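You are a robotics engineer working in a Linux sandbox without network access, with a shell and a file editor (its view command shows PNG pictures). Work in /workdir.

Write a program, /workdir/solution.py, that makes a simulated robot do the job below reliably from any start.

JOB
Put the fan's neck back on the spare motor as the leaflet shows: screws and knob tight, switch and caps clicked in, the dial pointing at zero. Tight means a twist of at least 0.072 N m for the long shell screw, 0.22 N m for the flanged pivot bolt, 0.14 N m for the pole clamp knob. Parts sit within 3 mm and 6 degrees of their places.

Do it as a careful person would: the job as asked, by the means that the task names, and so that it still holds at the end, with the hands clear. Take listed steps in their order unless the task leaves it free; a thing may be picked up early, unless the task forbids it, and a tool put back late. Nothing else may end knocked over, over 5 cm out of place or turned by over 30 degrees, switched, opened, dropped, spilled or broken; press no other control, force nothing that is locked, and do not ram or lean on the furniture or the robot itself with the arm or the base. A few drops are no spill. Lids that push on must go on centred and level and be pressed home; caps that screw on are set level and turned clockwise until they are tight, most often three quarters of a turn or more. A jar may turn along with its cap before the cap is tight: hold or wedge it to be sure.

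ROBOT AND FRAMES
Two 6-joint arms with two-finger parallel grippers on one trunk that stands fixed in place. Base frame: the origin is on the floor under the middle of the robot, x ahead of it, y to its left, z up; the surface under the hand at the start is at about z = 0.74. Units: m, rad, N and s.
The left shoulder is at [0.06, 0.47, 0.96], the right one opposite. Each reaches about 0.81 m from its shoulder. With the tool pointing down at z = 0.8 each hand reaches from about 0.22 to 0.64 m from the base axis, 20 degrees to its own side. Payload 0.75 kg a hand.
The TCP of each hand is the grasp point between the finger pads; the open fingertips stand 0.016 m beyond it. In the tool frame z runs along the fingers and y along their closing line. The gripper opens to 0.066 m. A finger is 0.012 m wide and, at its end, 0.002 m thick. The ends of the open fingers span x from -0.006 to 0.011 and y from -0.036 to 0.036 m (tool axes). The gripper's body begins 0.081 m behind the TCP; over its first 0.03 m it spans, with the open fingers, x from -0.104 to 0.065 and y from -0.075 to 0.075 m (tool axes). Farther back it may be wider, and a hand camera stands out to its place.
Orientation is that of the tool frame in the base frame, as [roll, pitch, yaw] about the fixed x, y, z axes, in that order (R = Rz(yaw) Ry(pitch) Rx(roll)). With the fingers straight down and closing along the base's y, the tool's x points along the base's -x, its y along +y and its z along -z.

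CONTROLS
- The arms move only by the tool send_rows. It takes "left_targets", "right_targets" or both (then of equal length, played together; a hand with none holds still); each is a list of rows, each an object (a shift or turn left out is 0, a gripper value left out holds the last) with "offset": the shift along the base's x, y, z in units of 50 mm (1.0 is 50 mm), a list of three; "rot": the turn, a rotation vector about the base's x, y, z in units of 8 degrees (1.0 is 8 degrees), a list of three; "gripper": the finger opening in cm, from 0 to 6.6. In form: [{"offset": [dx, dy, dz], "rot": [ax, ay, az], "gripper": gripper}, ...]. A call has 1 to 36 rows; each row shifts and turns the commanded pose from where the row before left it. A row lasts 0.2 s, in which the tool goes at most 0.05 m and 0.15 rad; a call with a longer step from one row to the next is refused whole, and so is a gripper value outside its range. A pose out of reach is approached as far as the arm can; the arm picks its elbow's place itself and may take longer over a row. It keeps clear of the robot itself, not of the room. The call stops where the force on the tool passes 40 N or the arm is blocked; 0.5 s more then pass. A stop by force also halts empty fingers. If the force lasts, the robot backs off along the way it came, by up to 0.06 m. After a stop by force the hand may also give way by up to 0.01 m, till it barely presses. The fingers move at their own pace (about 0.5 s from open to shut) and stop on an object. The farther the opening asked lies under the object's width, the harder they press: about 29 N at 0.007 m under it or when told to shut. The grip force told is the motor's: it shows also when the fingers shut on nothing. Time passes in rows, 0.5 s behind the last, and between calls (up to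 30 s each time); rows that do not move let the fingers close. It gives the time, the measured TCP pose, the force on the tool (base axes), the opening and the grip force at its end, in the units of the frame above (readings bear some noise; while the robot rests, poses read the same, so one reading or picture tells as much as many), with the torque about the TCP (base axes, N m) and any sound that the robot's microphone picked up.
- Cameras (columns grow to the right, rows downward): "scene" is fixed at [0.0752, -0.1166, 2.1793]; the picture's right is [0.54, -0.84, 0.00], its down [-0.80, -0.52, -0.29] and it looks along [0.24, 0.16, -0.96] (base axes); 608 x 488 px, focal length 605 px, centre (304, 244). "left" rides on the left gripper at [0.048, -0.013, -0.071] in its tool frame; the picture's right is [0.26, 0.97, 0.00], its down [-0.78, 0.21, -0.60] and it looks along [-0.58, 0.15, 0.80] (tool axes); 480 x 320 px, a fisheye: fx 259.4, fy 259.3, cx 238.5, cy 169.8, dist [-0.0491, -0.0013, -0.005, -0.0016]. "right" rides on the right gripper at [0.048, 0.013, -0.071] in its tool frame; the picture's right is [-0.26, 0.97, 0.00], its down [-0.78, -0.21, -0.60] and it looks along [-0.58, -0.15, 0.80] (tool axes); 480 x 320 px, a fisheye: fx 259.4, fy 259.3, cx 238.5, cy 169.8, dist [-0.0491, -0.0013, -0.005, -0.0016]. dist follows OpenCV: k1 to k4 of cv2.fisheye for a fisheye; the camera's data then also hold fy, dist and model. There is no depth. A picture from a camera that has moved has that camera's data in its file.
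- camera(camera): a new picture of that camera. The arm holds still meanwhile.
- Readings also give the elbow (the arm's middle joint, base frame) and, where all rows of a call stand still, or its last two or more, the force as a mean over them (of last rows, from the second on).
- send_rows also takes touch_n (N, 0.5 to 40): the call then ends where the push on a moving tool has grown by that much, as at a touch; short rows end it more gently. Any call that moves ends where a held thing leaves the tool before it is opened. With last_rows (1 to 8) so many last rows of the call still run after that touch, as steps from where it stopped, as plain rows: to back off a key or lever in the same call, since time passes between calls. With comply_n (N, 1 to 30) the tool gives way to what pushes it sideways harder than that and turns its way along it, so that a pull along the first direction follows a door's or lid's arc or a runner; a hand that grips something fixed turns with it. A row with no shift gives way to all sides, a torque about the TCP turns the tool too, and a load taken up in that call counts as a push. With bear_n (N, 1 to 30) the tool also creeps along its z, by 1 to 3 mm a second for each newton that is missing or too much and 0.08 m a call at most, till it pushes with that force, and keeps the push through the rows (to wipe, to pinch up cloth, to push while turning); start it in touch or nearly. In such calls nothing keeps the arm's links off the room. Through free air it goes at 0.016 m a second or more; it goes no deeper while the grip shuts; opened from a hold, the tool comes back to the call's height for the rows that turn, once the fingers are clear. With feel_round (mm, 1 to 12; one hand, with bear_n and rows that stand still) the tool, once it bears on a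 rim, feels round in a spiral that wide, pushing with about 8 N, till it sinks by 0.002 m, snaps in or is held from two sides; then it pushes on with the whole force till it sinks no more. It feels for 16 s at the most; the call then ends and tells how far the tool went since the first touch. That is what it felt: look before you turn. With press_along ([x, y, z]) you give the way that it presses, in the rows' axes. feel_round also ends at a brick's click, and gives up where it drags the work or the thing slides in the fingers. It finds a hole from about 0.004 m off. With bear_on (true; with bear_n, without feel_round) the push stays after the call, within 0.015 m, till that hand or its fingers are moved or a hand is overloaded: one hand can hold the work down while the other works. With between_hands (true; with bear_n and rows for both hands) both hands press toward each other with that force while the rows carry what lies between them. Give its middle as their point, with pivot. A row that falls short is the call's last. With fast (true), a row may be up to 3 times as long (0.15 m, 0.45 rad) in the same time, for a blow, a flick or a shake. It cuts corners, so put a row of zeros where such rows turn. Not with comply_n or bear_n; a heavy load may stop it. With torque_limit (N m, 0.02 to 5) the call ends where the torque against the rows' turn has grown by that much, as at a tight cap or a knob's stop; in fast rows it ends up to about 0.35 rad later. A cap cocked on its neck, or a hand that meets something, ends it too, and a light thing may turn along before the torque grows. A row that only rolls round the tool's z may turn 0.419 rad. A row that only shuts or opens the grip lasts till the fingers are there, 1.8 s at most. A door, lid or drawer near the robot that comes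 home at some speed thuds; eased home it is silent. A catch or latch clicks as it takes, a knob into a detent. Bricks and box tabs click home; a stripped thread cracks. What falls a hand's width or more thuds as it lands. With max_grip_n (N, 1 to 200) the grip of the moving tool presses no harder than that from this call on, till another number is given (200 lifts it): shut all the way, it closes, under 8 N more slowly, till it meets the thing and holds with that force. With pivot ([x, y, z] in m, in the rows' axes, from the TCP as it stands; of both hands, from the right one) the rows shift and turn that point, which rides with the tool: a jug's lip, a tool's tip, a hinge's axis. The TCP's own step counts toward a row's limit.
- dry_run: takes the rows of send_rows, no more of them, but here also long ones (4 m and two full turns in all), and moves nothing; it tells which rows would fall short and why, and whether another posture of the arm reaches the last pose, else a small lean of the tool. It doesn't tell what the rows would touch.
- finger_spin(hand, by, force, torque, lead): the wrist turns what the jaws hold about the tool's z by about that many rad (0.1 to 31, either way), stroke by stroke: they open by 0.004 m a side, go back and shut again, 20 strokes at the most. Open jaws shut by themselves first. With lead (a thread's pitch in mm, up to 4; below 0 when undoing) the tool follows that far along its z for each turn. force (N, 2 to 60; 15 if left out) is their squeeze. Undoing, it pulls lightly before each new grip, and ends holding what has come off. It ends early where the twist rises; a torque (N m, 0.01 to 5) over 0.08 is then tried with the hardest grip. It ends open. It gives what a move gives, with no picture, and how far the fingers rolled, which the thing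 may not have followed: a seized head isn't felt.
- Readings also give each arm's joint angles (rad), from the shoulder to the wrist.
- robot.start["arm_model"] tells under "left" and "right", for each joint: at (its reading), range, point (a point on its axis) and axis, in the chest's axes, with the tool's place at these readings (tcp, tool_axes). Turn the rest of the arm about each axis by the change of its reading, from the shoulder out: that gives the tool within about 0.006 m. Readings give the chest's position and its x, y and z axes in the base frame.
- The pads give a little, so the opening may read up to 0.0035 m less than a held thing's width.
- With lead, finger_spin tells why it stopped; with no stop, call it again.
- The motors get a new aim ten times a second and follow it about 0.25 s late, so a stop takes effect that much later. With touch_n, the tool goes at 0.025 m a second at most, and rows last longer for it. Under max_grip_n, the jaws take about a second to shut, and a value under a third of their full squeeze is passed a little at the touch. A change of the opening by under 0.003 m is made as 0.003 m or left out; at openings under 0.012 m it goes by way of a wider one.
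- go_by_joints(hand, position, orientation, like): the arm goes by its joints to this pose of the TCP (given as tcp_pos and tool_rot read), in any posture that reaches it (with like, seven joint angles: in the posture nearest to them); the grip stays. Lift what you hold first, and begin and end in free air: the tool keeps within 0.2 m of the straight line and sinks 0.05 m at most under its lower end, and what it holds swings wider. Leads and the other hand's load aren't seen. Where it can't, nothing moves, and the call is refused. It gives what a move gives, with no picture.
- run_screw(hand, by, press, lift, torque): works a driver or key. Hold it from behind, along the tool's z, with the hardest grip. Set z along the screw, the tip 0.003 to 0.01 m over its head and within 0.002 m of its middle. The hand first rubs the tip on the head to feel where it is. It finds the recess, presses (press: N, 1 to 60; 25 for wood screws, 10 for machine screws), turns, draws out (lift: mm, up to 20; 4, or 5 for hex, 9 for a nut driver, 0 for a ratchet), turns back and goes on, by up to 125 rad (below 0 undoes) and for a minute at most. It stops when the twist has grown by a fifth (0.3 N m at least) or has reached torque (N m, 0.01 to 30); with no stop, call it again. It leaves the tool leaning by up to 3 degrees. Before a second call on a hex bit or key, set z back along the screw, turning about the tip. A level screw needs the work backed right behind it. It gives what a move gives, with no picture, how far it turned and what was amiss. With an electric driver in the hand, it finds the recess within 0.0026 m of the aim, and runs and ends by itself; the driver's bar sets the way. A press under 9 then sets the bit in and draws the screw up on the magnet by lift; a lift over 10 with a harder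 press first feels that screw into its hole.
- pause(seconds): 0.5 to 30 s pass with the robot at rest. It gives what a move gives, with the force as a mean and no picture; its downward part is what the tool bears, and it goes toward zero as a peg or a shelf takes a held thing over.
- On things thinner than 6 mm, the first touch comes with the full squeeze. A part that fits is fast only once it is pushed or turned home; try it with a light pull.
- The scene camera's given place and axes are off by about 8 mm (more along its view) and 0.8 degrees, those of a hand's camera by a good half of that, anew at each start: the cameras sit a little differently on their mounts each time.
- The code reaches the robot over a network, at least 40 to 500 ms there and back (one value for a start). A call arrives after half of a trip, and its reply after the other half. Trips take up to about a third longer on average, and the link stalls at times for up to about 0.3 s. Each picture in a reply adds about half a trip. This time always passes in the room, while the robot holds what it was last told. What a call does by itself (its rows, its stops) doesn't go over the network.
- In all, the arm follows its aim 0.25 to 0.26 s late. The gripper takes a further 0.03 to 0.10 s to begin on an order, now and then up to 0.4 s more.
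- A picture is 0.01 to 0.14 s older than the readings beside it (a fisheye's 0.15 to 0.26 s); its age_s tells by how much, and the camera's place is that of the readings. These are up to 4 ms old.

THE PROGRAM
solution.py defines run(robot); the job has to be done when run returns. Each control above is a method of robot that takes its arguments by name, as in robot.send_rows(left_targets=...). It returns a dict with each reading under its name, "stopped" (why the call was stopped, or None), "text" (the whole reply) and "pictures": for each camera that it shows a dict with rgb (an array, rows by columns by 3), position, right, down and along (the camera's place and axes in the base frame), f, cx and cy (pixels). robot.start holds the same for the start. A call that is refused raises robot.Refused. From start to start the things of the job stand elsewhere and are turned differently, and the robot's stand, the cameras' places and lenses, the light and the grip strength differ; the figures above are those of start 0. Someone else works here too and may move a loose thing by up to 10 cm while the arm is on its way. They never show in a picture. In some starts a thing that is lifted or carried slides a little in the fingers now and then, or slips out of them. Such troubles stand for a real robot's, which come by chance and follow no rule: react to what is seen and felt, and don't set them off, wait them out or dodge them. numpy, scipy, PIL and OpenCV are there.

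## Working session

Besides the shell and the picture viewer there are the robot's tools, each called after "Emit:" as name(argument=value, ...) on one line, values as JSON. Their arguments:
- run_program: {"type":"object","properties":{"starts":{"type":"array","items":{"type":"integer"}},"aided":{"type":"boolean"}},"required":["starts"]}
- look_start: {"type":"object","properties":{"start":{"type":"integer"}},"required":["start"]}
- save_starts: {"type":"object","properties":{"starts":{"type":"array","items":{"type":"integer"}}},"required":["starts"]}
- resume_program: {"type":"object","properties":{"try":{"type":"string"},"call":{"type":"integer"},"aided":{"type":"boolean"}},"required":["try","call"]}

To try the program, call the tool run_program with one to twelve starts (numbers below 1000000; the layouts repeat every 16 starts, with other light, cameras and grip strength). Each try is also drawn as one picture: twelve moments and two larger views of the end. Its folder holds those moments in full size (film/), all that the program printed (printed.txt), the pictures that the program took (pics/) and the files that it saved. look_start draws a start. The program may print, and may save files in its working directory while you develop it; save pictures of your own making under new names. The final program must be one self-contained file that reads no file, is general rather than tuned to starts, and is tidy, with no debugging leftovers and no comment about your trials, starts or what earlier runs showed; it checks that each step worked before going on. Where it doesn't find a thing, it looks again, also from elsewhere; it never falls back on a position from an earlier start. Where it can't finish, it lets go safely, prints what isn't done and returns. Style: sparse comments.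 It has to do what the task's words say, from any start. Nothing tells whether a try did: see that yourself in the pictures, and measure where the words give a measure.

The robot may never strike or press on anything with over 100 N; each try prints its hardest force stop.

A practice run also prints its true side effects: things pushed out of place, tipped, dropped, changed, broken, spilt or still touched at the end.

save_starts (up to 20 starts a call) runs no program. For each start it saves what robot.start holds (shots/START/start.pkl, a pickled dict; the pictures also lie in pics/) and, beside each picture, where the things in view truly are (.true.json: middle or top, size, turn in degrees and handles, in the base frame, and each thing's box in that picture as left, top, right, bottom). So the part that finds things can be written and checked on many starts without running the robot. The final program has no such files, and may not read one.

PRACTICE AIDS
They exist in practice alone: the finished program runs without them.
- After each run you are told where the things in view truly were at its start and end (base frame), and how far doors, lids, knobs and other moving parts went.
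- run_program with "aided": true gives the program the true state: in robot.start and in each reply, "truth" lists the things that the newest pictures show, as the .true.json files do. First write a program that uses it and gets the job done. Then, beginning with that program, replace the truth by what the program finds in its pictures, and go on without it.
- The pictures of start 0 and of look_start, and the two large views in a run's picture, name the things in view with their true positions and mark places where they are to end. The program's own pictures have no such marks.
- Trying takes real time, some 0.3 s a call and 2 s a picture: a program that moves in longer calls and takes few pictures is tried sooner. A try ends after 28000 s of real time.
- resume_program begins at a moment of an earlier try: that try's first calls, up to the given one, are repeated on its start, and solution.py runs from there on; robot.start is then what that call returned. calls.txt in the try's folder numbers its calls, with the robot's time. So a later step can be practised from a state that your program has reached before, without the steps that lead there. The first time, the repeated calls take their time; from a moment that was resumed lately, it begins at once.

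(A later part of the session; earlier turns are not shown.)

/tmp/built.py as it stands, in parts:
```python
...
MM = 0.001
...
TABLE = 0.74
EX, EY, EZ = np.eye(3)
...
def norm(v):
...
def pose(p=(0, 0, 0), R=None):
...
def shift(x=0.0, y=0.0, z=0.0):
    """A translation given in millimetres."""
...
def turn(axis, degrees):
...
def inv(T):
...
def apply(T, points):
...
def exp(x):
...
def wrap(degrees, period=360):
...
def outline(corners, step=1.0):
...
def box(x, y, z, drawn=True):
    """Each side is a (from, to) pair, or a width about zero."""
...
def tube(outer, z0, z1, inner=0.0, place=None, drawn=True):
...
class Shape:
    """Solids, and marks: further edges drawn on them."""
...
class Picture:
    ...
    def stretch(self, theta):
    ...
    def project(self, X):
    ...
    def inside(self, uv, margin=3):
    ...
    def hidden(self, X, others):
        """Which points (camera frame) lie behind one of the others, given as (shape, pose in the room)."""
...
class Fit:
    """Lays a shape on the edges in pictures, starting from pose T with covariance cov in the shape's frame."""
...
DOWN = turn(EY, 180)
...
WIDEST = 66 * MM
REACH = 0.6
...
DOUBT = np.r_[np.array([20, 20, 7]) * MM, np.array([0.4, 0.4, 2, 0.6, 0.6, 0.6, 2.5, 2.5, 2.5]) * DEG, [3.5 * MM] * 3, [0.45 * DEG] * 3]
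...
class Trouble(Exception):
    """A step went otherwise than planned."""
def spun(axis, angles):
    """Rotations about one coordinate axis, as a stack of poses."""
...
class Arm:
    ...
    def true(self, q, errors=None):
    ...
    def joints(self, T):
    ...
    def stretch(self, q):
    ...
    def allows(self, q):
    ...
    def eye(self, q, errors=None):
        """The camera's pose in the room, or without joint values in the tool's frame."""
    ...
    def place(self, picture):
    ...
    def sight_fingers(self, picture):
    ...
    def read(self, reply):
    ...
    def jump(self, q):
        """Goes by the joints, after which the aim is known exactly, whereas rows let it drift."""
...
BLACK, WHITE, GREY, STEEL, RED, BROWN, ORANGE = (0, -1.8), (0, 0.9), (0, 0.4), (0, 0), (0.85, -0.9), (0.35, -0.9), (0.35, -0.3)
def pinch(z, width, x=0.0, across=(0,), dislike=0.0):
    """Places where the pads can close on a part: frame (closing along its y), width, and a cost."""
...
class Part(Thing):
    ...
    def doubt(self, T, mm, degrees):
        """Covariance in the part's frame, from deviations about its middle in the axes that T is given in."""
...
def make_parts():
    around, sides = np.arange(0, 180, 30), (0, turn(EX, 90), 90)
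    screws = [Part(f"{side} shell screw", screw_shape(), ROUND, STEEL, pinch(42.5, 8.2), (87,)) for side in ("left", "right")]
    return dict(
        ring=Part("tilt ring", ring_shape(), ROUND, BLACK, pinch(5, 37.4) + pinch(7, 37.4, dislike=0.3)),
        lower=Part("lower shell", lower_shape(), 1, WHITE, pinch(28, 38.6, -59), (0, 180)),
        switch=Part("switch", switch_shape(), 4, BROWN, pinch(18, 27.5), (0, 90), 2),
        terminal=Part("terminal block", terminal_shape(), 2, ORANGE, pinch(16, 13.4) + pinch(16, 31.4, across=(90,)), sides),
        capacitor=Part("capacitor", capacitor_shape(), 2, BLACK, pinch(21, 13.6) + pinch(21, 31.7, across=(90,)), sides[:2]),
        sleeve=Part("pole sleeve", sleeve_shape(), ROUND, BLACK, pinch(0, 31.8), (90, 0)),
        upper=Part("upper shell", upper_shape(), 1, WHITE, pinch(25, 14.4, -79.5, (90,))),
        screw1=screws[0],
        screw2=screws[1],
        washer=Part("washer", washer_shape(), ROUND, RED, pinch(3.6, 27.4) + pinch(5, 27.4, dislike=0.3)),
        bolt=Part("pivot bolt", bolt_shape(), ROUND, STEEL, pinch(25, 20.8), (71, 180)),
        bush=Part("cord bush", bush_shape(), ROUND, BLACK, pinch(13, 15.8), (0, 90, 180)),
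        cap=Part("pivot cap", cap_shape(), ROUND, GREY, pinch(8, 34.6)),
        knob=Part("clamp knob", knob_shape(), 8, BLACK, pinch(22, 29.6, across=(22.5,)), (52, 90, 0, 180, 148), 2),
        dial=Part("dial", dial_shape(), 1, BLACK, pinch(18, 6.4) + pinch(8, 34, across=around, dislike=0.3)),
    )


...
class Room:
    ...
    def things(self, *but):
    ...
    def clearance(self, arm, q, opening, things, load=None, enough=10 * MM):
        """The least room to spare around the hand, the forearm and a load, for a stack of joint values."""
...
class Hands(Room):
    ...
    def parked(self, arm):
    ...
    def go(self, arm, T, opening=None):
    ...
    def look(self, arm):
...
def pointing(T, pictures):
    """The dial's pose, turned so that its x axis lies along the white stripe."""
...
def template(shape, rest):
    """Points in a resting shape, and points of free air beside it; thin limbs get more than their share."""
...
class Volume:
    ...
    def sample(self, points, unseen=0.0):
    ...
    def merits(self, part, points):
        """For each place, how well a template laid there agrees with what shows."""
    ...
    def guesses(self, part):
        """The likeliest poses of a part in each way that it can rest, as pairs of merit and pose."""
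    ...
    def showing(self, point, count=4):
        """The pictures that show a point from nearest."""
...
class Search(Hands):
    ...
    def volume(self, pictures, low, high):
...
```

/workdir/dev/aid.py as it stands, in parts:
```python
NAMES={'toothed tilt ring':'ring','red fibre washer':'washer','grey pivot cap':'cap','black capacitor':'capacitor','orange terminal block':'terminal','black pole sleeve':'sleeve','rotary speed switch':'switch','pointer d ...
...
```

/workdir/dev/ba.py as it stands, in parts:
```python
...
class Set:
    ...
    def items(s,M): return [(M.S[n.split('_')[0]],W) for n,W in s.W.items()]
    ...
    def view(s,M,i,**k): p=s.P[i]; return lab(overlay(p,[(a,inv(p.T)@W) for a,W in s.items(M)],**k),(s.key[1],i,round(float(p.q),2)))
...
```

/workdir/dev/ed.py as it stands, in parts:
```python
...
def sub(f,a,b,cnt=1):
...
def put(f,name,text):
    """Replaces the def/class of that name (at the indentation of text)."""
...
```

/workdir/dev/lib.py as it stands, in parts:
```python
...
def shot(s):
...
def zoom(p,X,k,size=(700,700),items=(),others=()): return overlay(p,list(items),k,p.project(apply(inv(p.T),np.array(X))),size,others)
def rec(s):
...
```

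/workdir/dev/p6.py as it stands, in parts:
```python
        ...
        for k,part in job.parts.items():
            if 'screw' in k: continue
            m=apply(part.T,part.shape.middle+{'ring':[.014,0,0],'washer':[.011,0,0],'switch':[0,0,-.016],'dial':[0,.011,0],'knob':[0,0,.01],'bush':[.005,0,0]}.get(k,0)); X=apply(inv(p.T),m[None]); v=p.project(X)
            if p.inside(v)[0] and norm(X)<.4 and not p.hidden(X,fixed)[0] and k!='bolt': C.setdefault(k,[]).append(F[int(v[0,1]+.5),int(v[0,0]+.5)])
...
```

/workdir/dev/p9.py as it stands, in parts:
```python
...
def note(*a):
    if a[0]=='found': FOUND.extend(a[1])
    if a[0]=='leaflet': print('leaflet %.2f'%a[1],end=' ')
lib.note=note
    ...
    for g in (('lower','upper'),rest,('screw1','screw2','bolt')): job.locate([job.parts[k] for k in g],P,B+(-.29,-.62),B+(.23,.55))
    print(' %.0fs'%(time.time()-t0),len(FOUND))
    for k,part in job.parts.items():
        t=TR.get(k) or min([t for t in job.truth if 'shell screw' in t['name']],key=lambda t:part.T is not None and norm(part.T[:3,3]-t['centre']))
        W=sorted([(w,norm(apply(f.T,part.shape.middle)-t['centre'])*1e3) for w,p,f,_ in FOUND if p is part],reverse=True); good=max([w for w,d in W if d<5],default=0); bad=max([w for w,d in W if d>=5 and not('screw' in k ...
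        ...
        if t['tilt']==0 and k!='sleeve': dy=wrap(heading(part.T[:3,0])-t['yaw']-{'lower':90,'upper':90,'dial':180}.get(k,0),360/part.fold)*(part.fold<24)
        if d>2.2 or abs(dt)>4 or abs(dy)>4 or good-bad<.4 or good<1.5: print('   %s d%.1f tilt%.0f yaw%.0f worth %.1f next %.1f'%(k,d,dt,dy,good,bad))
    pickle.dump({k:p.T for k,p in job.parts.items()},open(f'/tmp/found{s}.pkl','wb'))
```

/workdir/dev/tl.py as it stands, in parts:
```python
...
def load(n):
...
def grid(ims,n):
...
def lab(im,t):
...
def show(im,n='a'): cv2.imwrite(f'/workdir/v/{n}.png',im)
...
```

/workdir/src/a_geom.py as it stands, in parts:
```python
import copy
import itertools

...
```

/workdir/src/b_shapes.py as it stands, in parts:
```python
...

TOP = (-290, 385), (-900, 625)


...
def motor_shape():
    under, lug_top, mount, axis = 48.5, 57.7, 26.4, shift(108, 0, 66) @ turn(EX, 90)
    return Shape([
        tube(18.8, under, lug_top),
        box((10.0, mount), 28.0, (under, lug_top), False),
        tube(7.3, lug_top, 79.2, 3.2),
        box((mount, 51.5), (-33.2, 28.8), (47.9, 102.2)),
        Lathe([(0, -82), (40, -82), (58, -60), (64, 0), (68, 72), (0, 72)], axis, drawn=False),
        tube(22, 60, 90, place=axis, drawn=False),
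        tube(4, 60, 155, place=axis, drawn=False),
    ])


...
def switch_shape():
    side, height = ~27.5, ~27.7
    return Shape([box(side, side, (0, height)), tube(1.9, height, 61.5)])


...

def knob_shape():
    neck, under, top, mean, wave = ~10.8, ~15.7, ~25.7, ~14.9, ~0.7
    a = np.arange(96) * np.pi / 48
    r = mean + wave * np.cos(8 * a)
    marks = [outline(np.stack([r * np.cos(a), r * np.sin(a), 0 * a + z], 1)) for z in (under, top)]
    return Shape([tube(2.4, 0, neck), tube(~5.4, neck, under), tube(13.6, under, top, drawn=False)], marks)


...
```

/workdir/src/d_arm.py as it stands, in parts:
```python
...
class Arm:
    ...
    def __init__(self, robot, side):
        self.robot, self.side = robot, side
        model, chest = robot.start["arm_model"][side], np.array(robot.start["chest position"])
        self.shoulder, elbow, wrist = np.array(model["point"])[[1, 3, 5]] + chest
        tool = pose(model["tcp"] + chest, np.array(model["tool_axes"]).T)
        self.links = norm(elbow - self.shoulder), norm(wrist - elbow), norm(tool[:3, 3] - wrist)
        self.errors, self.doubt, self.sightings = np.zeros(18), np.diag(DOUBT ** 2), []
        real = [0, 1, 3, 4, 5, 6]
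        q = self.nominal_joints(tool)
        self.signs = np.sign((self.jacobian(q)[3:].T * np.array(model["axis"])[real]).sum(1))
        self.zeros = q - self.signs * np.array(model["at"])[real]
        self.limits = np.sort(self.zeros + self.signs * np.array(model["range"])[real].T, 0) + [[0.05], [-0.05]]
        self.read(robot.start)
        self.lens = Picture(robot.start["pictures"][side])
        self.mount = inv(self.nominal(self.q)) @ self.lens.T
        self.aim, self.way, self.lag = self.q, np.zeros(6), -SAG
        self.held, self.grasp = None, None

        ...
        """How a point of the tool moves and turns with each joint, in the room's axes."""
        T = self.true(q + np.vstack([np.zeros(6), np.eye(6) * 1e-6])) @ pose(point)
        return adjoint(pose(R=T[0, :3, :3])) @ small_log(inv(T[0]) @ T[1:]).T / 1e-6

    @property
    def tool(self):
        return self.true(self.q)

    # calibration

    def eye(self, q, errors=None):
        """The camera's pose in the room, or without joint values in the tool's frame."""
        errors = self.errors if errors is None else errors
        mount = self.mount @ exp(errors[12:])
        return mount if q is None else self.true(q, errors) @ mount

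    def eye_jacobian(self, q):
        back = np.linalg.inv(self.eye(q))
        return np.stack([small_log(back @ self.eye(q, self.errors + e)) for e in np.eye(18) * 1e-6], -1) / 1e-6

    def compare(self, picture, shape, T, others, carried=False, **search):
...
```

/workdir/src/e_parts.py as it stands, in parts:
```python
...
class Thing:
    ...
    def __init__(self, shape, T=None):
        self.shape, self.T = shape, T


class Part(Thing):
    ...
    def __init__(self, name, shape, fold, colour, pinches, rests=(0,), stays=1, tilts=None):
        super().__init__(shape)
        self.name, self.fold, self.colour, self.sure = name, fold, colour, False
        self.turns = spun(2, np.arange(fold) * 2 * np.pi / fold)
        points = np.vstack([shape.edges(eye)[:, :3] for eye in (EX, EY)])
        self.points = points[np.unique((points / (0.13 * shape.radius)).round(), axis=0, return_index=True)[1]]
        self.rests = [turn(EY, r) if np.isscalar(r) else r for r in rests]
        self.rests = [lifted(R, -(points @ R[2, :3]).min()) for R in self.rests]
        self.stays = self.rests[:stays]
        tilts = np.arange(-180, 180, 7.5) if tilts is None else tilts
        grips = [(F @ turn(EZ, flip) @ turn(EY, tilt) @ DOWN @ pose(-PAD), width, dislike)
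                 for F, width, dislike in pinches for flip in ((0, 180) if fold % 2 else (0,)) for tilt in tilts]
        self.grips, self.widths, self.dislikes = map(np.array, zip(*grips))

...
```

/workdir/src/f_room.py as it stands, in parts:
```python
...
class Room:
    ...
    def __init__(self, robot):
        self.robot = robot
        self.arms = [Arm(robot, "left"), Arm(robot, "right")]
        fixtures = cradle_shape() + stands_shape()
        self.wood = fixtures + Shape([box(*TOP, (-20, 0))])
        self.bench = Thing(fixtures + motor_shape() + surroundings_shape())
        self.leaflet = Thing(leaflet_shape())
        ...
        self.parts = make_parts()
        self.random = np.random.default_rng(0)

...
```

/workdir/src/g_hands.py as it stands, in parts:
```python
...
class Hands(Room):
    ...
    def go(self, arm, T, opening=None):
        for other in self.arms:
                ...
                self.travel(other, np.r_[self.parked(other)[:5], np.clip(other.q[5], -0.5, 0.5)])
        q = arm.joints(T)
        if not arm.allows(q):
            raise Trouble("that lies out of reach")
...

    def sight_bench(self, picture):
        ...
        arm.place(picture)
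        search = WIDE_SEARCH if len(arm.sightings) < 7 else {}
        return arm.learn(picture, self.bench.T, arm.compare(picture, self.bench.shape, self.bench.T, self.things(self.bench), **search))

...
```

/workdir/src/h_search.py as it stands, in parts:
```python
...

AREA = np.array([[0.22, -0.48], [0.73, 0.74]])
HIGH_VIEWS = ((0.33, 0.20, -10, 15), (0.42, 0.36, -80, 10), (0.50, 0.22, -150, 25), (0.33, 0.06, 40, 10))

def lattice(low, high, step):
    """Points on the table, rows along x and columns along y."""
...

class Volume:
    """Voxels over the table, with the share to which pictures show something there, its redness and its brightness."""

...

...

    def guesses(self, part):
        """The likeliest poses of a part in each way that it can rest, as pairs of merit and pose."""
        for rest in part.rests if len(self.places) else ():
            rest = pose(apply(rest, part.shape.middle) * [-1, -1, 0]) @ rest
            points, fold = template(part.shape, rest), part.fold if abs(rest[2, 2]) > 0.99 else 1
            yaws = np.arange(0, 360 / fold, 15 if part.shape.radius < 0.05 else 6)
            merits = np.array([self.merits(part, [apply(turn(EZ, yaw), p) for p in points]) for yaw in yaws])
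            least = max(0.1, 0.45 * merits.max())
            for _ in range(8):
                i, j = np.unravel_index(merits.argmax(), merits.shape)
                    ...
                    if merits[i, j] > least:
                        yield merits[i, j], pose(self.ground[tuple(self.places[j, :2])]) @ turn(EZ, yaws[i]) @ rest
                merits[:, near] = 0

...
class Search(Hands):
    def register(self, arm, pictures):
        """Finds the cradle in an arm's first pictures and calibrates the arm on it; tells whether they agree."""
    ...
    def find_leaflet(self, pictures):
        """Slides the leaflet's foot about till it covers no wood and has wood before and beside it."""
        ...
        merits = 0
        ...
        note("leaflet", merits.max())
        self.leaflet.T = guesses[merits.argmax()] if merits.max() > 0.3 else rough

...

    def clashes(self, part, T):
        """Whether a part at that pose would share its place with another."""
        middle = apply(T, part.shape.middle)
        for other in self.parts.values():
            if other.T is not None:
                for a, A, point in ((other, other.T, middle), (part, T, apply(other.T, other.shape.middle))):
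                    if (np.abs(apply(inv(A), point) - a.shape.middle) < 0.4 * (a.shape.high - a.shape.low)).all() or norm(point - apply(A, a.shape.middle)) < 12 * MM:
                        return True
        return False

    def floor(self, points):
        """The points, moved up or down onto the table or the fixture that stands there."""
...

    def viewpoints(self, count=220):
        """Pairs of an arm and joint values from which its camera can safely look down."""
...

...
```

```bash
cd /workdir/dev; export OMP_NUM_THREADS=1 OPENBLAS_NUM_THREADS=1; cat > p10.py <<'E'
from lib import *
D=[]
for s in range(32,48):
    job,P=rec(s); F=pickle.load(open(f'/tmp/found{s}.pkl','rb')); d={}
    for k,T in F.items():
        if T is None or (k,s) in (('switch',40),('screw1',33)): continue
        X=apply(T,job.parts[k].shape.middle); V=[p for p in P if norm(p.T[:3,3]-X)<.26 and p.inside(p.project(apply(inv(p.T),X)),30) and not p.hidden(apply(inv(p.T),X[None]+[0,0,.01]),job.things())[0]]; V.sort(key=lambda p:norm(p.T[:3,3]-X))
        if V: d[k]=(T,V[:2])
    D.append(d); parts=job.parts
def knob(p):
    a=np.arange(96)*np.pi/48; r=p[1]+(p[0]-p[1])*np.abs(wrap(np.arange(96)*3.75+22.5,45)/22.5)**p[2]
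    return Shape([tube(p[3],0,10.8),tube(p[4],10.8,p[5]),tube(p[1]-.5,p[5],p[6],drawn=False)],[outline(np.stack([r*np.cos(a),r*np.sin(a),0*a+z],1)) for z in p[5:7]])
M=dict(knob=(knob,[16,13.8,1.6,2.4,5.4,15.7,25.7]),
 bolt=(lambda p:Shape([tube(p[0],0,p[1]),tube(p[2],p[1],p[3]),tube(p[4],p[3],p[5])]),[2.3,23.8,10.4,25.3,4.7,29.3]),
 switch=(lambda p:Shape([box(p[0],p[0],(0,p[1])),tube(p[2],p[1],p[3])]),[27.5,27.7,1.9,61.5]),
 dial=(lambda p:Shape([tube(p[0],0,p[1]),box(p[2],p[3],(p[1],p[4]))],[outline([(x,y,p[4]+.1) for x,y in((p[5],-p[7]),(p[6],-p[7]),(p[6],p[7]),(p[5],p[7]))])]),[17,12.6,32.7,6.4,22.9,4.5,16,1.4]))
for k in sys.argv[1:]:
    f,p=M[k]; p=np.array(p,float)
    def val(p):
        sh=f(p); return np.mean([Fit(sh,d[k][0],parts[k].doubt(d[k][0],(1,1,.3),(.5,.5,3)),d[k][1],[],(),(2,1.5)).score for d in D if k in d])
    b=val(p); print(k,b)
    for st in (.6,.3):
        for i in range(len(p)):
            for sg in(1,-1):
                for _ in range(3):
                    q=p.copy(); q[i]+=sg*st; v=val(q)
                    if v>b+.0005: b,p=v,q
                    else: break
    print(k,b,p,[t['size'] for t in job.truth if NAMES.get(t['name'])==k])
E
python p10.py knob switch > /tmp/o1 & python p10.py bolt dial > /tmp/o2; wait; cat /tmp/o1 /tmp/o2; python - <<'E'
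from lib import *
d,T=shot(1)
for t in T: print(t['name'],t['size'],t.get('foot_top_z'))
E
```

```text
knob 0.4609975913480235
knob 0.4834000935718016 [15.7 13.8  1.   2.1  5.4 15.7 25.4] [[0.032, 0.032, 0.027]]
switch 0.4577074873756081
switch 0.5734051961448174 [27.5 27.4  1.  60.3] [[0.028, 0.028, 0.062]]
bolt 0.2971245869638908
toothed tilt ring [0.037, 0.037, 0.008] [0.74, 0.748]
lower neck shell [0.096, 0.196, 0.034] [0.74, 0.774]
black capacitor [0.032, 0.014, 0.03] [0.74, 0.77]
orange terminal block [0.032, 0.014, 0.024] [0.74, 0.764]
black pole sleeve [0.032, 0.053, 0.032] [0.734, 0.778]
upper neck shell [0.096, 0.156, 0.036] [0.74, 0.777]
red fibre washer [0.027, 0.027, 0.004] [0.74, 0.744]
rotary speed switch [0.028, 0.028, 0.062] [0.74, 0.802]
long shell screw [0.009, 0.009, 0.044] [0.744, 0.788]
flanged pivot bolt [0.021, 0.021, 0.03] [0.73, 0.763]
grey pivot cap [0.035, 0.035, 0.014] [0.74, 0.754]
pointer dial [0.034, 0.034, 0.023] [0.74, 0.763]
rubber cord bush [0.015, 0.016, 0.018] [0.74, 0.758]
pole clamp knob [0.032, 0.032, 0.027] [0.74, 0.767]
yellow cross screwdriver [0.204, 0.034, 0.031] [0.745, 0.951]Traceback (most recent call last):
  File "/workdir/dev/p10.py", line 26, in <module>
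    q=p.copy(); q[i]+=sg*st; v=val(q)
                               ~~~^^^
  File "/workdir/dev/p10.py", line 20, in val
    sh=f(p); return np.mean([Fit(sh,d[k][0],parts[k].doubt(d[k][0],(1,1,.3),(.5,.5,3)),d[k][1],[],(),(2,1.5)).score for d in D if k in d])
  File "/workdir/dev/p10.py", line 14, in <lambda>
    bolt=(lambda p:Shape([tube(p[0],0,p[1]),tube(p[2],p[1],p[3]),tube(p[4],p[3],p[5])]),[2.3,23.8,10.4,25.3,4.7,29.3]),
                                            ~~~~^^^^^^^^^^^^^^^^
  File "/tmp/built.py", line 248, in tube
    return Lathe([(inner, z0), (outer, z0), (outer, z1), (inner, z1)], place, drawn=drawn)
  File "/tmp/built.py", line 180, in __init__
    self.bound = box((-r * (half <= 0), r * (half >= 0)), 2 * r, (low, high), False)
                 ~~~^^^^^^^^^^^^^^^^^^^^^^^^^^^^^^^^^^^^^^^^^^^^^^^^^^^^^^^^^^^^^^^^
  File "/tmp/built.py", line 167, in box
    return Hull(list(itertools.product(*sides)), drawn)
  File "/tmp/built.py", line 144, in __init__
    hull = ConvexHull(self.corners)
  File "scipy/spatial/_qhull.pyx", line 2492, in scipy.spatial._qhull.ConvexHull.__init__
  File "scipy/spatial/_qhull.pyx", line 356, in scipy.spatial._qhull._Qhull.__init__
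scipy.spatial._qhull.QhullError: QH6154 Qhull precision error: Initial simplex is flat (facet 1 is coplanar with the interior point)

While executing:  | qhull i Qt
Options selected for Qhull 2020.2.r 2020/08/31:
  run-id 1432219565  incidence  Qtriangulate  _pre-merge  _zero-centrum
  _max-width 0.017  Error-roundoff 3.4e-17  _one-merge 2.4e-16
  _near-inside 1.2e-15  Visible-distance 6.8e-17  U-max-coplanar 6.8e-17
  Width-outside 1.4e-16  _wide-facet 4.1e-16  _maxoutside 2.7e-16

The input to qhull appears to be less than 3 dimensional, or a
computation has overflowed.

Qhull could not construct a clearly convex simplex from points:
- p1(v4): -0.0086 -0.0086 0.025
- p2(v3): -0.0086 0.0086 0.025
- p4(v2): 0.0086 -0.0086 0.025
- p0(v1): -0.0086 -0.0086 0.025

The center point is coplanar with a facet, or a vertex is coplanar
with a neighboring facet.  The maximum round off error for
computing distances is 3.4e-17.  The center point, facets and distances
to the center point are as follows:

center point  -0.0043  -0.0043   0.0253

facet p2 p4 p0 distance= -3.5e-18
facet p1 p4 p0 distance= -0.0043
facet p1 p2 p0 distance= -0.0043
facet p1 p2 p4 distance=    0

These points either have a maximum or minimum x-coordinate, or
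they maximize the determinant for k coordinates.  Trial points
are first selected from points that maximize a coordinate.

The min and max coordinates for each dimension are:
  0:   -0.0086    0.0086  difference= 0.0172
  1:   -0.0086    0.0086  difference= 0.0172
  2:    0.0253    0.0253  difference= 6.939e-18

If the input should be full dimensional, you have several options that
may determine an initial simplex:
  - use 'QJ'  to joggle the input and make it full dimensional
  - use 'QbB' to scale the points to the unit cube
  - use 'QR0' to randomly rotate the input for different maximum points
  - use 'Qs'  to search all points for the initial simplex
  - use 'En'  to specify a maximum roundoff error less than 3.4e-17.
  - trace execution with 'T3' to see the determinant for each point.

If the input is lower dimensional:
  - use 'QJ' to joggle the input and make it full dimensional
  - use 'Qbk:0Bk:0' to delete coordinate k from the input.  You should
    pick the coordinate with the least range.  The hull will have the
    correct topology.
  - determine the flat containing the points, rotate the points
    into a coordinate plane, and delete the other coordinates.
  - add one or more points to make the input full dimensional.
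```

```bash
cd /workdir/dev; export OMP_NUM_THREADS=1 OPENBLAS_NUM_THREADS=1; sed -i 's/~\(-\?[0-9]\)/\1/g' ../src/b_shapes.py; python - <<'E'
from ed import *
put('b','knob_shape','''
def knob_shape():
    neck, under, top = 11.0, 16.2, 26.2
    marks = [outline([turn(EZ, 22.5 * i)[:3, 0] * (13.8, 15.9)[i % 2] + z * EZ for i in range(16)]) for z in (under, top)]
    return Shape([tube(2.4, 0, neck), tube(5.4, neck, under), tube(13.4, under, top, drawn=False)], marks)
''')
sub('b','tube(1.9, height, 61.5)','tube(1.5, height, 61.5)')
sub('e','pinch(22, 29.6, across=(22.5,))','pinch(22, 29.6)')
E
cat > p11.py <<'E'
from lib import *
ims=[]
for s,k in((33,'capacitor'),(37,'bolt')):
    job,P=rec(s); X=np.array([t for t in job.truth if k in t['name']][0]['centre']); V=job.volume(P,X[:2]-.15,X[:2]+.15)
    W=sorted([v for v in V.views if v[0].inside(v[0].project(apply(inv(v[0].T),X)),10)],key=lambda v:norm(v[0].T[:3,3]-X))[:12]
    for p,d,t in W:
        p.rgb=p.rgb.copy(); p.rgb[d==0,2]=200; ims.append(lab(zoom(p,X,norm(p.T[:3,3]-X)*7,(230,230)),'%.2f'%norm(p.T[:3,3]-X)))
show(grid(ims,6))
E
python p11.py
```

```text
(no output)
```

View /workdir/v/a.png

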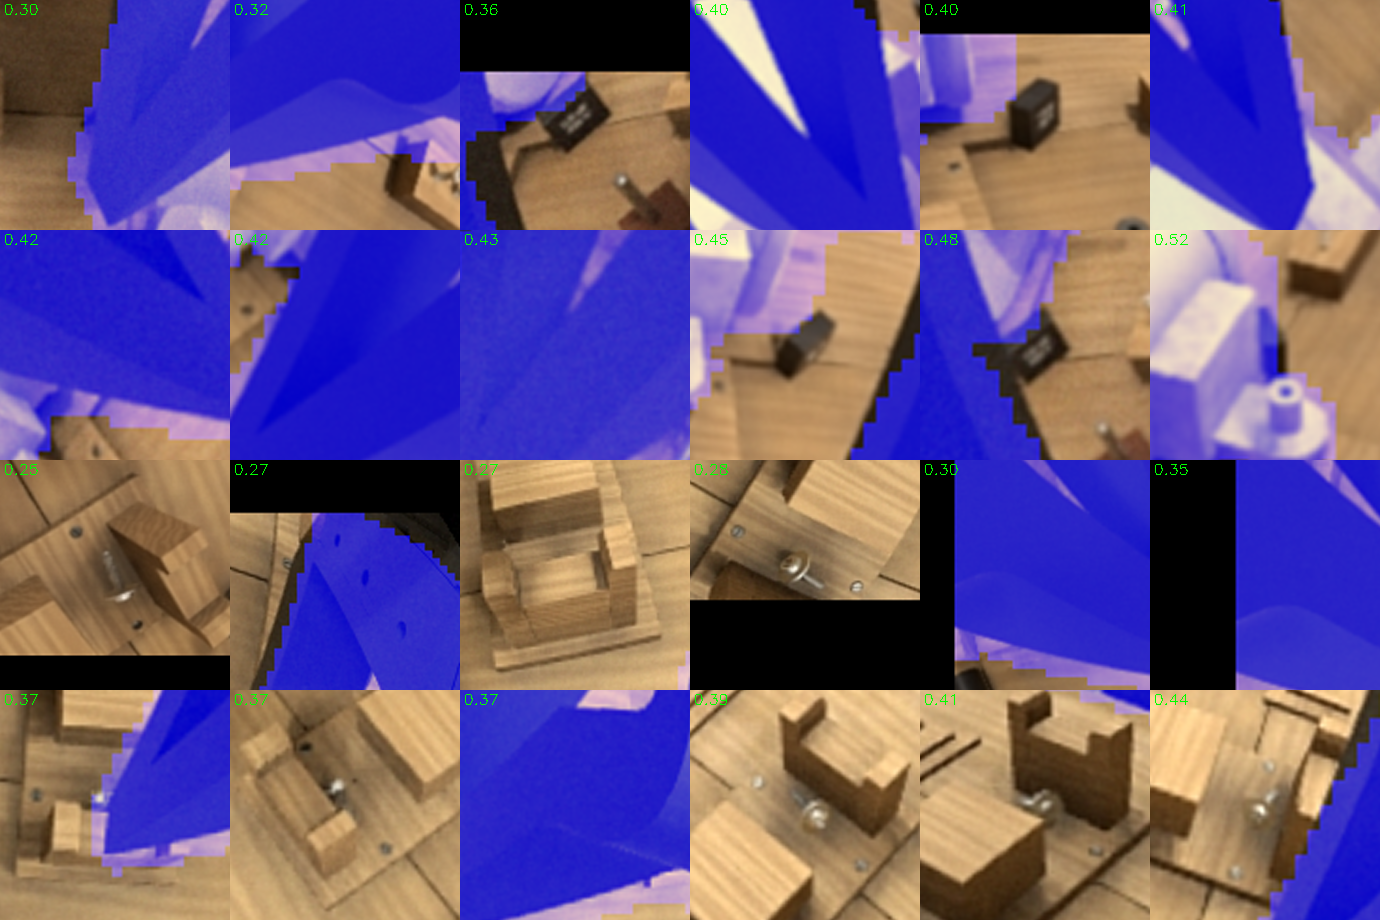

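```bash
cd /workdir/dev; export OMP_NUM_THREADS=1 OPENBLAS_NUM_THREADS=1; cat > p11.py <<'E'
from lib import *
ims=[]
for s,k in((33,'capacitor'),(37,'bolt')):
    job,P=rec(s); X=np.array([t for t in job.truth if k in t['name']][0]['centre']); V=job.volume(P,X[:2]-.1,X[:2]+.1); part=job.parts[k]
    ims+=[cv2.resize((V.voxels[:80,:80,z,0]*255).astype('u1'),None,fx=3,fy=3) for z in(1,4,7,10)]+[cv2.resize(((V.ground[:80,:80,2]-TABLE)*2000).clip(0,255).astype('u1'),None,fx=3,fy=3)]
    print(V.voxels[40,40,6],[(round(m,2),round(norm(apply(T,part.shape.middle)-X)*1e3)) for m,T in V.guesses(part)])
show(grid(ims,5))
E
python p11.py
```

```text
[ 0.77  0.02 -1.21] [(np.float64(0.3), 6), (np.float64(0.22), 120), (np.float64(0.16), 93), (np.float64(0.33), 13), (np.float64(0.31), 13), (np.float64(0.26), 113), (np.float64(0.26), 115)]
[ 0.66 -0.   -0.77] [(np.float64(0.27), 3), (np.float64(0.26), 1), (np.float64(0.13), 113), (np.float64(0.13), 21), (np.float64(0.27), 9)]
```

View /workdir/v/a.png

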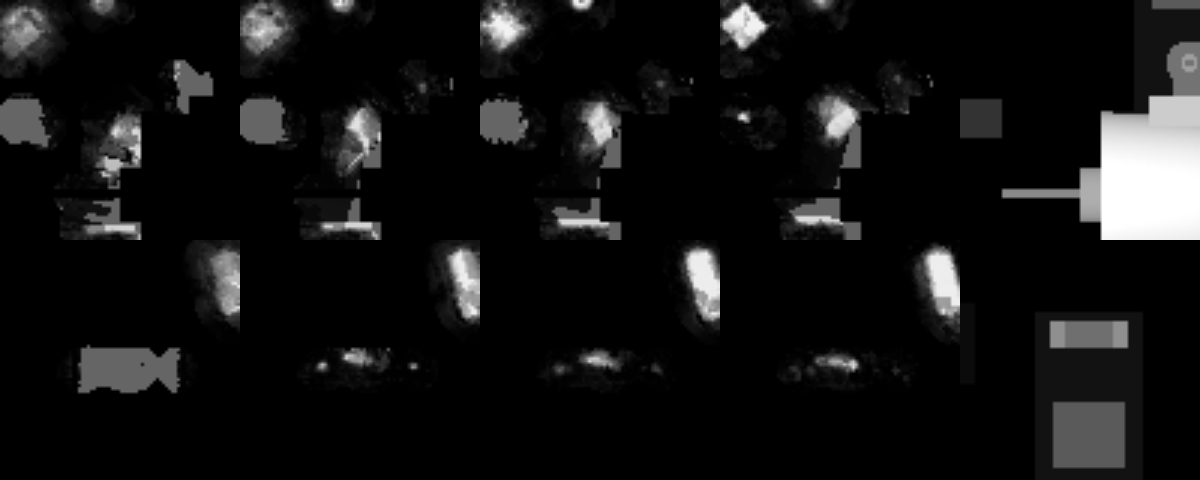

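```bash
cd /workdir/dev; export OMP_NUM_THREADS=1 OPENBLAS_NUM_THREADS=1; python - <<'E'
from ed import *
sub('b','''        tube(4, 60, 155, place=axis, drawn=False),
''','''        tube(4, 60, 155, place=axis, drawn=False),
        box((160, 215), (5, 50), (50, 95), False),
''')
sub('h','''            least = max(0.1, 0.45 * merits.max())
            for _ in range(8):''','''            least = max(0.1, 0.35 * merits.max())
            for _ in range(count):''')
sub('h','def guesses(self, part):','def guesses(self, part, count):')
sub('h','''        for rest in part.rests if len(self.places) else ():
            rest = pose(apply(rest, part.shape.middle) * [-1, -1, 0]) @ rest
            points, fold = template(part.shape, rest), part.fold if abs(rest[2, 2]) > 0.99 else 1
''','''        for rest, points in templates(part) if len(self.places) else ():
            fold = part.fold if abs(rest[2, 2]) > 0.99 else 1
''')
sub('h','''yield merits[i, j], pose(self.ground[tuple(self.places[j, :2])]) @ turn(EZ, yaws[i]) @ rest''','''yield pose(self.ground[tuple(self.places[j, :2])]) @ turn(EZ, yaws[i]) @ rest, [apply(inv(rest), p) for p in points]''')
sub('h','in each way that it can rest, as pairs of merit and pose.','in each way that it can rest, each with its template.')
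sub('h','''class Volume:''','''@functools.cache
def templates(part):
    rests = [pose(apply(rest, part.shape.middle) * [-1, -1, 0]) @ rest for rest in part.rests]
    return [(rest, template(part.shape, rest)) for rest in rests]


class Volume:''')
sub('a','import itertools','import functools\nimport itertools')
put('h','holes','')
put('h','locate','''
    def identify(self, parts, volume):
        """Gives each of the parts the pose that the pictures bear out best, if any."""
        found = []
        for part in parts:
            guesses = list(volume.guesses(part, 3 + 12 // len(parts) if part.shape.radius < 0.05 else 3))
            if part is self.parts["knob"]:
                guesses += [(self.bench.T @ KNOB_HOLE @ turn(EZ, a), template(part.shape, np.eye(4))) for a in (0, 22)]
            for T, (inner, outer) in guesses:
                views = volume.showing(apply(T, part.shape.middle) + 8 * MM * EZ)
                if part is self.parts["dial"]:
                    T = pointing(T, views)
                fit = Fit(part.shape, T, part.doubt(T, (2.5, 2.5, 0.7), (0.7, 0.7, 10)), views, self.things(), (2, 1))
                if fit.count > 90 and fit.score > 0.17:
                    filled = volume.sample(apply(fit.T, np.vstack([inner, outer])), 0.4)[:, 0]
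                    merit = filled[:len(inner)].mean() - filled[len(inner):].mean()
                    found.append(((fit.score - 0.12) * fit.count ** 0.3 + 2 * merit, part, fit, views))
        note("found", found)
        for worth, part, fit, views in sorted(found, key=lambda f: -f[0]):
            if part.T is None and worth > 1.25 and not self.clashes(part, fit.T):
                leaning = Fit(part.shape, fit.T, part.doubt(fit.T, (1.5, 1.5, 2.5), (12, 12, 5)), views, self.things(), (2, 1, 1))
                part.T, part.sure = leaning.T if leaning.score > 1.2 * fit.score else fit.T, worth > 2.1

    def locate(self, pictures, low, high):
        """Looks in a patch of the table for all parts that have no pose: the big ones first, the faint steel ones last."""
        for wanted in ((WHITE,), (BLACK, GREY, RED, BROWN, ORANGE), (STEEL,)):
            parts, before = [], None
            while parts != before:
                before, parts = parts, [p for p in self.parts.values() if p.T is None and p.colour in wanted]
                if parts and parts != before:
                    self.identify(parts, self.volume(pictures, low, high))

    def find_screws(self, pictures):
        for key, hole in SCREW_HOLES.items():
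            part, T = self.parts[key], self.bench.T @ hole
            nearest = sorted(pictures, key=lambda p: norm(p.T[:3, 3] - T[:3, 3]))[:8]
            fit = Fit(part.shape, T, part.doubt(T, 0.7, 0.5), nearest, self.things())
            note("screw", fit.score, fit.count)
            if part.T is None and fit.score > 0.13:
                part.T, part.sure = T, True
''')
put('h','clashes','''
    def clashes(self, part, T):
        """Whether a part at that pose would share its place with another."""
        def covers(a, A, b, B):
            gap = apply(inv(A) @ B, b.middle) - a.middle
            return norm(gap) < 12 * MM or (np.abs(gap) < 0.4 * (a.high - a.low)).all()

        others = [(p.shape, p.T) for p in self.parts.values() if p.T is not None and p.shape.radius < 0.05]
        return any(covers(part.shape, T, *other) or covers(*other, part.shape, T) for other in others)
''')
s=open('p9.py').read()
a=s.index("    rest=[k"); b=s.index("    print(' %.0fs'")
s=s[:a]+"    job.find_screws(P); job.locate(P,B+(-.29,-.62),B+(.23,.55))\n"+s[b:]
s=s.replace("    if a[0]=='leaflet'","    if a[0]=='screw': print(' %.2f'%a[1],end='')\n    if a[0]=='leaflet'").replace("        t=TR.get(k) or","        if 'screw' in k: continue\n        t=TR.get(k) or").replace('good<1.5','good<1.8')
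open('p9.py','w').write(s)
E
export N=13; python p9.py 32 33 34 35 36 37 38 39 > /tmp/o1 & python p9.py 40 41 42 43 44 45 46 47 > /tmp/o2; wait; cat /tmp/o1 /tmp/o2
```

```text
32 leaflet 0.82 [ 3. -9.] -140 leaflet 0.81 [2. 0.] 0Traceback (most recent call last):
  File "/workdir/dev/p9.py", line 15, in <module>
    job.find_screws(P); job.locate(P,B+(-.29,-.62),B+(.23,.55))
    ~~~~~~~~~~~~~~~^^^
  File "/tmp/built.py", line 1548, in find_screws
    for key, hole in SCREW_HOLES.items():
                     ^^^^^^^^^^^
NameError: name 'SCREW_HOLES' is not defined
Traceback (most recent call last):
  File "/workdir/dev/p9.py", line 15, in <module>
    job.find_screws(P); job.locate(P,B+(-.29,-.62),B+(.23,.55))
    ~~~~~~~~~~~~~~~^^^
  File "/tmp/built.py", line 1548, in find_screws
    for key, hole in SCREW_HOLES.items():
                     ^^^^^^^^^^^
NameError: name 'SCREW_HOLES' is not defined
```

```bash
cd /workdir/dev; export OMP_NUM_THREADS=1 OPENBLAS_NUM_THREADS=1; python - <<'E'
from ed import *
sub('b','''TOP = (-290, 385), (-900, 625)
''','''# In the cradle's frame, whose origin lies on the table under the pivot post.
TOP = (-290, 385), (-900, 625)
SCREW_HOLES = dict(screw1=shift(45.2, -172, 4), screw2=shift(45.2, -200, 4))
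KNOB_HOLE = shift(45.2, -263.7, 15.6)
''')
E
export N=13; python p9.py 32 33 34 35 36 37 38 39 > /tmp/o1 & python p9.py 40 41 42 43 44 45 46 47 > /tmp/o2; wait; cat /tmp/o1 /tmp/o2
```

```text
32 leaflet 0.82 [ 3. -9.] -1 0.37 0.46 25s 58
33 leaflet 0.73 [1. 2.] -1 0.22 0.21 26s 57
   switch d0.8 tilt0 yaw-0 worth 2.7 next 2.4
   MISSING terminal [[1.7, 397.2], [1.6, 391.9], [1.1, 6.4]]
   MISSING capacitor [[1.9, 247.0], [1.8, 247.1], [1.5, 252.2]]
34 leaflet 0.64 [3. 5.] 0 0.31 0.41 22s 55
35 leaflet 0.78 [ 1. -3.] 0 0.38 0.43 24s 59
   bolt d1.4 tilt-1 yaw0 worth 1.7 next 1.1
36 leaflet 0.64  0.40 0.41 25s 60
   dial d0.8 tilt1 yaw5 worth 3.5 next 1.9
37 leaflet 0.77 [0. 3.] 1 0.38 0.52 23s 48
   washer d4.3 tilt-22 yaw0 worth 3.2 next 0.0
   MISSING bolt [[0.4, 13.0]]
38 leaflet 0.54 [ 6. -7.] -2 0.28 0.46 24s 33
   bolt d0.7 tilt0 yaw0 worth 1.7 next 1.0
39 leaflet 0.76 [ 0. -8.] 0 0.29 0.39 25s 46
40 leaflet 0.81 [2. 0.] 0 0.39 0.38 30s 62
41 leaflet 0.82 [ 0. -1.] 0 0.34 0.40 24s 45
   dial d0.8 tilt1 yaw-4 worth 3.5 next 1.7
42 leaflet 0.70 [ 2. -5.] 0 0.24 0.46 23s 40
43 leaflet 0.64 [4. 4.] -1 0.45 0.44 24s 57
44 leaflet 0.87 [ 2. -3.] 0 0.32 0.29 25s 65
   bolt d0.5 tilt-9 yaw0 worth 1.7 next 0.7
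45 leaflet 0.82 [ -1. -10.] 0 0.22 0.34 27s 46
46 leaflet 0.79 [ 2. -3.] -2 0.53 0.29 29s 67
   bolt d2.8 tilt0 yaw0 worth 1.4 next 1.2
47 leaflet 0.78  0.33 0.39 27s 61
```

```bash
cd /workdir/dev; export OMP_NUM_THREADS=1 OPENBLAS_NUM_THREADS=1; python - <<'E'
from ed import *
s=open('../src/h_search.py').read()
s=s[:s.index('    def viewpoints(')]+'''    def viewpoints(self, low, high, count=220):
        """Pairs of an arm and joint values from which its camera can safely look down on a patch."""
        found = []
        for arm in self.arms:
            draws = self.random.uniform([*low - 0.06, TABLE + 0.08, -np.pi, -0.5, -0.45], [*high + 0.03, TABLE + 0.25, np.pi, 0.8, 0.45], (3000, 6))
            tools = spun(2, draws[:, 3]) @ spun(1, draws[:, 4]) @ spun(0, draws[:, 5]) @ DOWN
            tools[:, :3, 3] = draws[:, :3]
            q = arm.joints(tools)
            q = q[arm.allows(q) & (arm.stretch(q) < REACH - 15 * MM) & (np.abs(q[:, 5]) < 2.6) & (np.abs(q[:, 3]) < 1)][:2 * count]
            if len(q):
                found += [(arm, v) for v in q[self.clearance(arm, q, WIDEST, self.things(), enough=30 * MM) > 29 * MM][:count]]
        return found

    def coverage(self, arm, q, cells, sharp):
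        """How well a picture from there would show each of the cells: fully from the distance `sharp` or nearer."""
        picture = copy.copy(arm.lens)
        picture.q, picture.width, picture.blockers = q, WIDEST, []
        arm.place(picture)
        X, rays = apply(inv(picture.T), cells), cells - picture.T[:3, 3]
        distance = np.linalg.norm(X, axis=1)
        worth = np.minimum((sharp / distance) ** 2, 1) * -rays[:, 2] / distance * picture.inside(picture.project(X), 20) * (distance < 0.42)
        ids = np.flatnonzero(worth)
        for aside in (-6 * MM, 6 * MM):
            worth[ids] *= ~picture.hidden(X[ids] + aside * EX, self.things(self.leaflet))
        return worth

    def tour(self, cells, need, count, sharp):
        """Takes pictures that between them show the cells in need, and lessens the need by what they show."""
        pool = self.viewpoints(cells[need > 0, :2].min(0), cells[need > 0, :2].max(0))
        worths = np.array([self.coverage(arm, q, cells, sharp) for arm, q in pool])
        eyes = np.array([arm.eye(q)[:3, 3] for arm, q in pool])
        chosen, fresh, pictures = [], np.ones(len(pool)), []
        for _ in range(min(count, len(pool))):
            best = int(((worths @ need + 1e-6) * fresh).argmax())
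            chosen.append(pool[best])
            need *= 1 - 0.7 * worths[best]
            fresh = np.minimum(fresh, np.linalg.norm(eyes - eyes[best], axis=1) / 0.1)
        while chosen:
            chosen.sort(key=lambda view: (view[0] is not self.busy, np.abs(view[1] - view[0].q) @ [3, 3, 3, 1, 1, 1]))
            arm, q = chosen.pop(0)
            try:
                self.go(arm, arm.true(q), WIDEST)
            except Trouble as trouble:
                note("TROUBLE", trouble)
            pictures.append(self.look(arm))
        for picture in pictures:
            picture.arm.place(picture)
        return pictures

    def patch(self, middle, size):
        """The corners of a square about a point, cut to the part of the table where things can lie, and cells on it."""
        corners = apply(self.bench.T, np.array([[TOP[0][0], -620, 0], [230, 540, 0]]) * MM)[:, :2]
        middle = np.clip(middle[:2], *corners)
        low, high = np.clip([middle - size, middle + size], *corners)
        cells = self.floor(lattice(low, high, 0.01 + 0.01 * min(size, 0.6))).reshape(-1, 3)
        return low, high, cells[cells[:, 2] < TABLE + 47 * MM] + 8 * MM * EZ

    def seek(self, wanted, middle, size, count, pictures=()):
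        """Looks over a patch till the wanted parts are found, then more closely at whatever else shows there."""
        low, high, cells = self.patch(middle, size)
        need = np.exp(-(np.linalg.norm(cells - middle, axis=1) / size) ** 2)
        pictures = [*pictures, *self.tour(cells, need, count, 0.25)]
        if not self.leaflet.sure:
            self.find_leaflet(pictures)
        for again in (True, True, False):
            for picture in pictures:
                picture.arm.place(picture)
            self.find_screws(pictures)
            self.locate(pictures, low, high)
            doubtful = [part for part in wanted if part.T is None or not part.sure]
            if not again or not doubtful:
                break
            if all(part.T is not None for part in doubtful):
                spots = np.array([apply(part.T, part.shape.middle) + 5 * MM * EZ for part in doubtful])
                pictures += self.tour(spots, np.ones(len(spots)), 1 + len(spots), 0.14)
                for part in doubtful:
                    part.T = None
                self.locate(pictures, low, high)
                if all(part.T is not None for part in doubtful):
                    break
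            unexplained = self.volume(pictures, low, high).voxels[..., 0].max(2)
            index = ((cells[:, :2] - low) / Volume.STEP).T
            need += ndimage.map_coordinates(ndimage.maximum_filter(unexplained, 5), index, order=0) > 0.45
            pictures += self.tour(cells, need, 2 + count // 3, 0.18)
        return all(part.T is not None for part in wanted)

    def regain(self, part):
        """Finds a part that has been moved or dropped, and checks on its loose neighbours."""
        middle = apply(part.T, part.shape.middle)
        for size, count in ((0.14, 3), (0.3, 6), (1.2, 14)):
            low, high, _ = self.patch(middle, size)
            before = {p: p.T for p in self.parts.values()
                      if p.T is not None and not p.fitted and np.all((p.T[:2, 3] > low + 0.03) & (p.T[:2, 3] < high - 0.03))}
            for p in (part, *before):
                p.T = None
            found = self.seek([part], middle, size, count)
            for p, T in before.items():
                if p.T is None and p is not part:
                    p.T = T
            if found:
                return
        raise Trouble(f"the {part.name} can't be found")

    def survey(self):
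        """Calibrates both arms on the cradle and finds all parts."""
        for arm in self.arms:
            arm.jump(self.parked(arm))
        pictures = self.calibrate(self.arms[0], 1) + self.calibrate(self.arms[1], -1)
        self.leaflet.T = self.bench.T @ shift(140, 340)
        self.seek(list(self.parts.values()), apply(self.bench.T, [-0.08, -0.15, 0]), 0.75, 14, pictures)

    def calibrate(self, arm, side):
        known = self.bench.T
        for aside in (0, -0.05, 0.05):
            pictures = []
            for x, y, yaw, lean in HIGH_VIEWS:
                self.go(arm, pose([x, side * (y + aside), TABLE + 0.28]) @ turn(EZ, side * yaw + 400 * aside) @ turn(EY, lean) @ DOWN, WIDEST)
                pictures.append(arm.picture())
                note("fingers", arm.sight_fingers(pictures[-1]).score)
            for picture in pictures:
                arm.place(picture)
            if self.register(arm, pictures):
                return pictures
            arm.forget()
            self.bench.T = known
        raise Trouble("the cradle with the motor can't be found")
'''
s=s.replace('AREA = np.array([[0.22, -0.48], [0.73, 0.74]])\n','')
s=s.replace("self.leaflet.T = guesses[merits.argmax()] if merits.max() > 0.3 else rough","self.leaflet.T, self.leaflet.sure = guesses[merits.argmax()] if merits.max() > 0.3 else rough, True")
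open('../src/h_search.py','w').write(s)
put('h','find_screws','''
    def find_screws(self, pictures):
        for key, hole in SCREW_HOLES.items():
            part, T = self.parts[key], self.bench.T @ hole
            if part.T is None:
                nearest = sorted(pictures, key=lambda p: norm(p.T[:3, 3] - T[:3, 3]))[:8]
                fit = Fit(part.shape, T, part.doubt(T, 0.7, 0.5), nearest, self.things())
                note("screw", fit.score, fit.count)
                if fit.score > 0.18 and fit.count > 30:
                    part.T, part.sure = T, True
''')
sub('e','        self.shape, self.T = shape, T\n','        self.shape, self.T, self.sure = shape, T, False\n')
sub('e','self.colour, self.sure = name','self.colour, self.fitted = name')
sub('d','''        self.errors, self.doubt, self.sightings = np.zeros(18), np.diag(DOUBT ** 2), []
''','''        self.forget()
''')
sub('d','''    # calibration
''','''    # calibration

    def forget(self):
        self.errors, self.doubt, self.sightings = np.zeros(18), np.diag(DOUBT ** 2), []
''')
sub('g','len(arm.sightings) < 7','len(arm.sightings) < 10')
sub('g','''        q = arm.joints(T)
        if not arm.allows(q):''','''        q, self.busy = arm.joints(T), arm
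        if not arm.allows(q):''')
sub('f','        self.random = np','        self.busy = None\n        self.random = np')
E
python -c "from lib import *"
```

```text
(no output)
```

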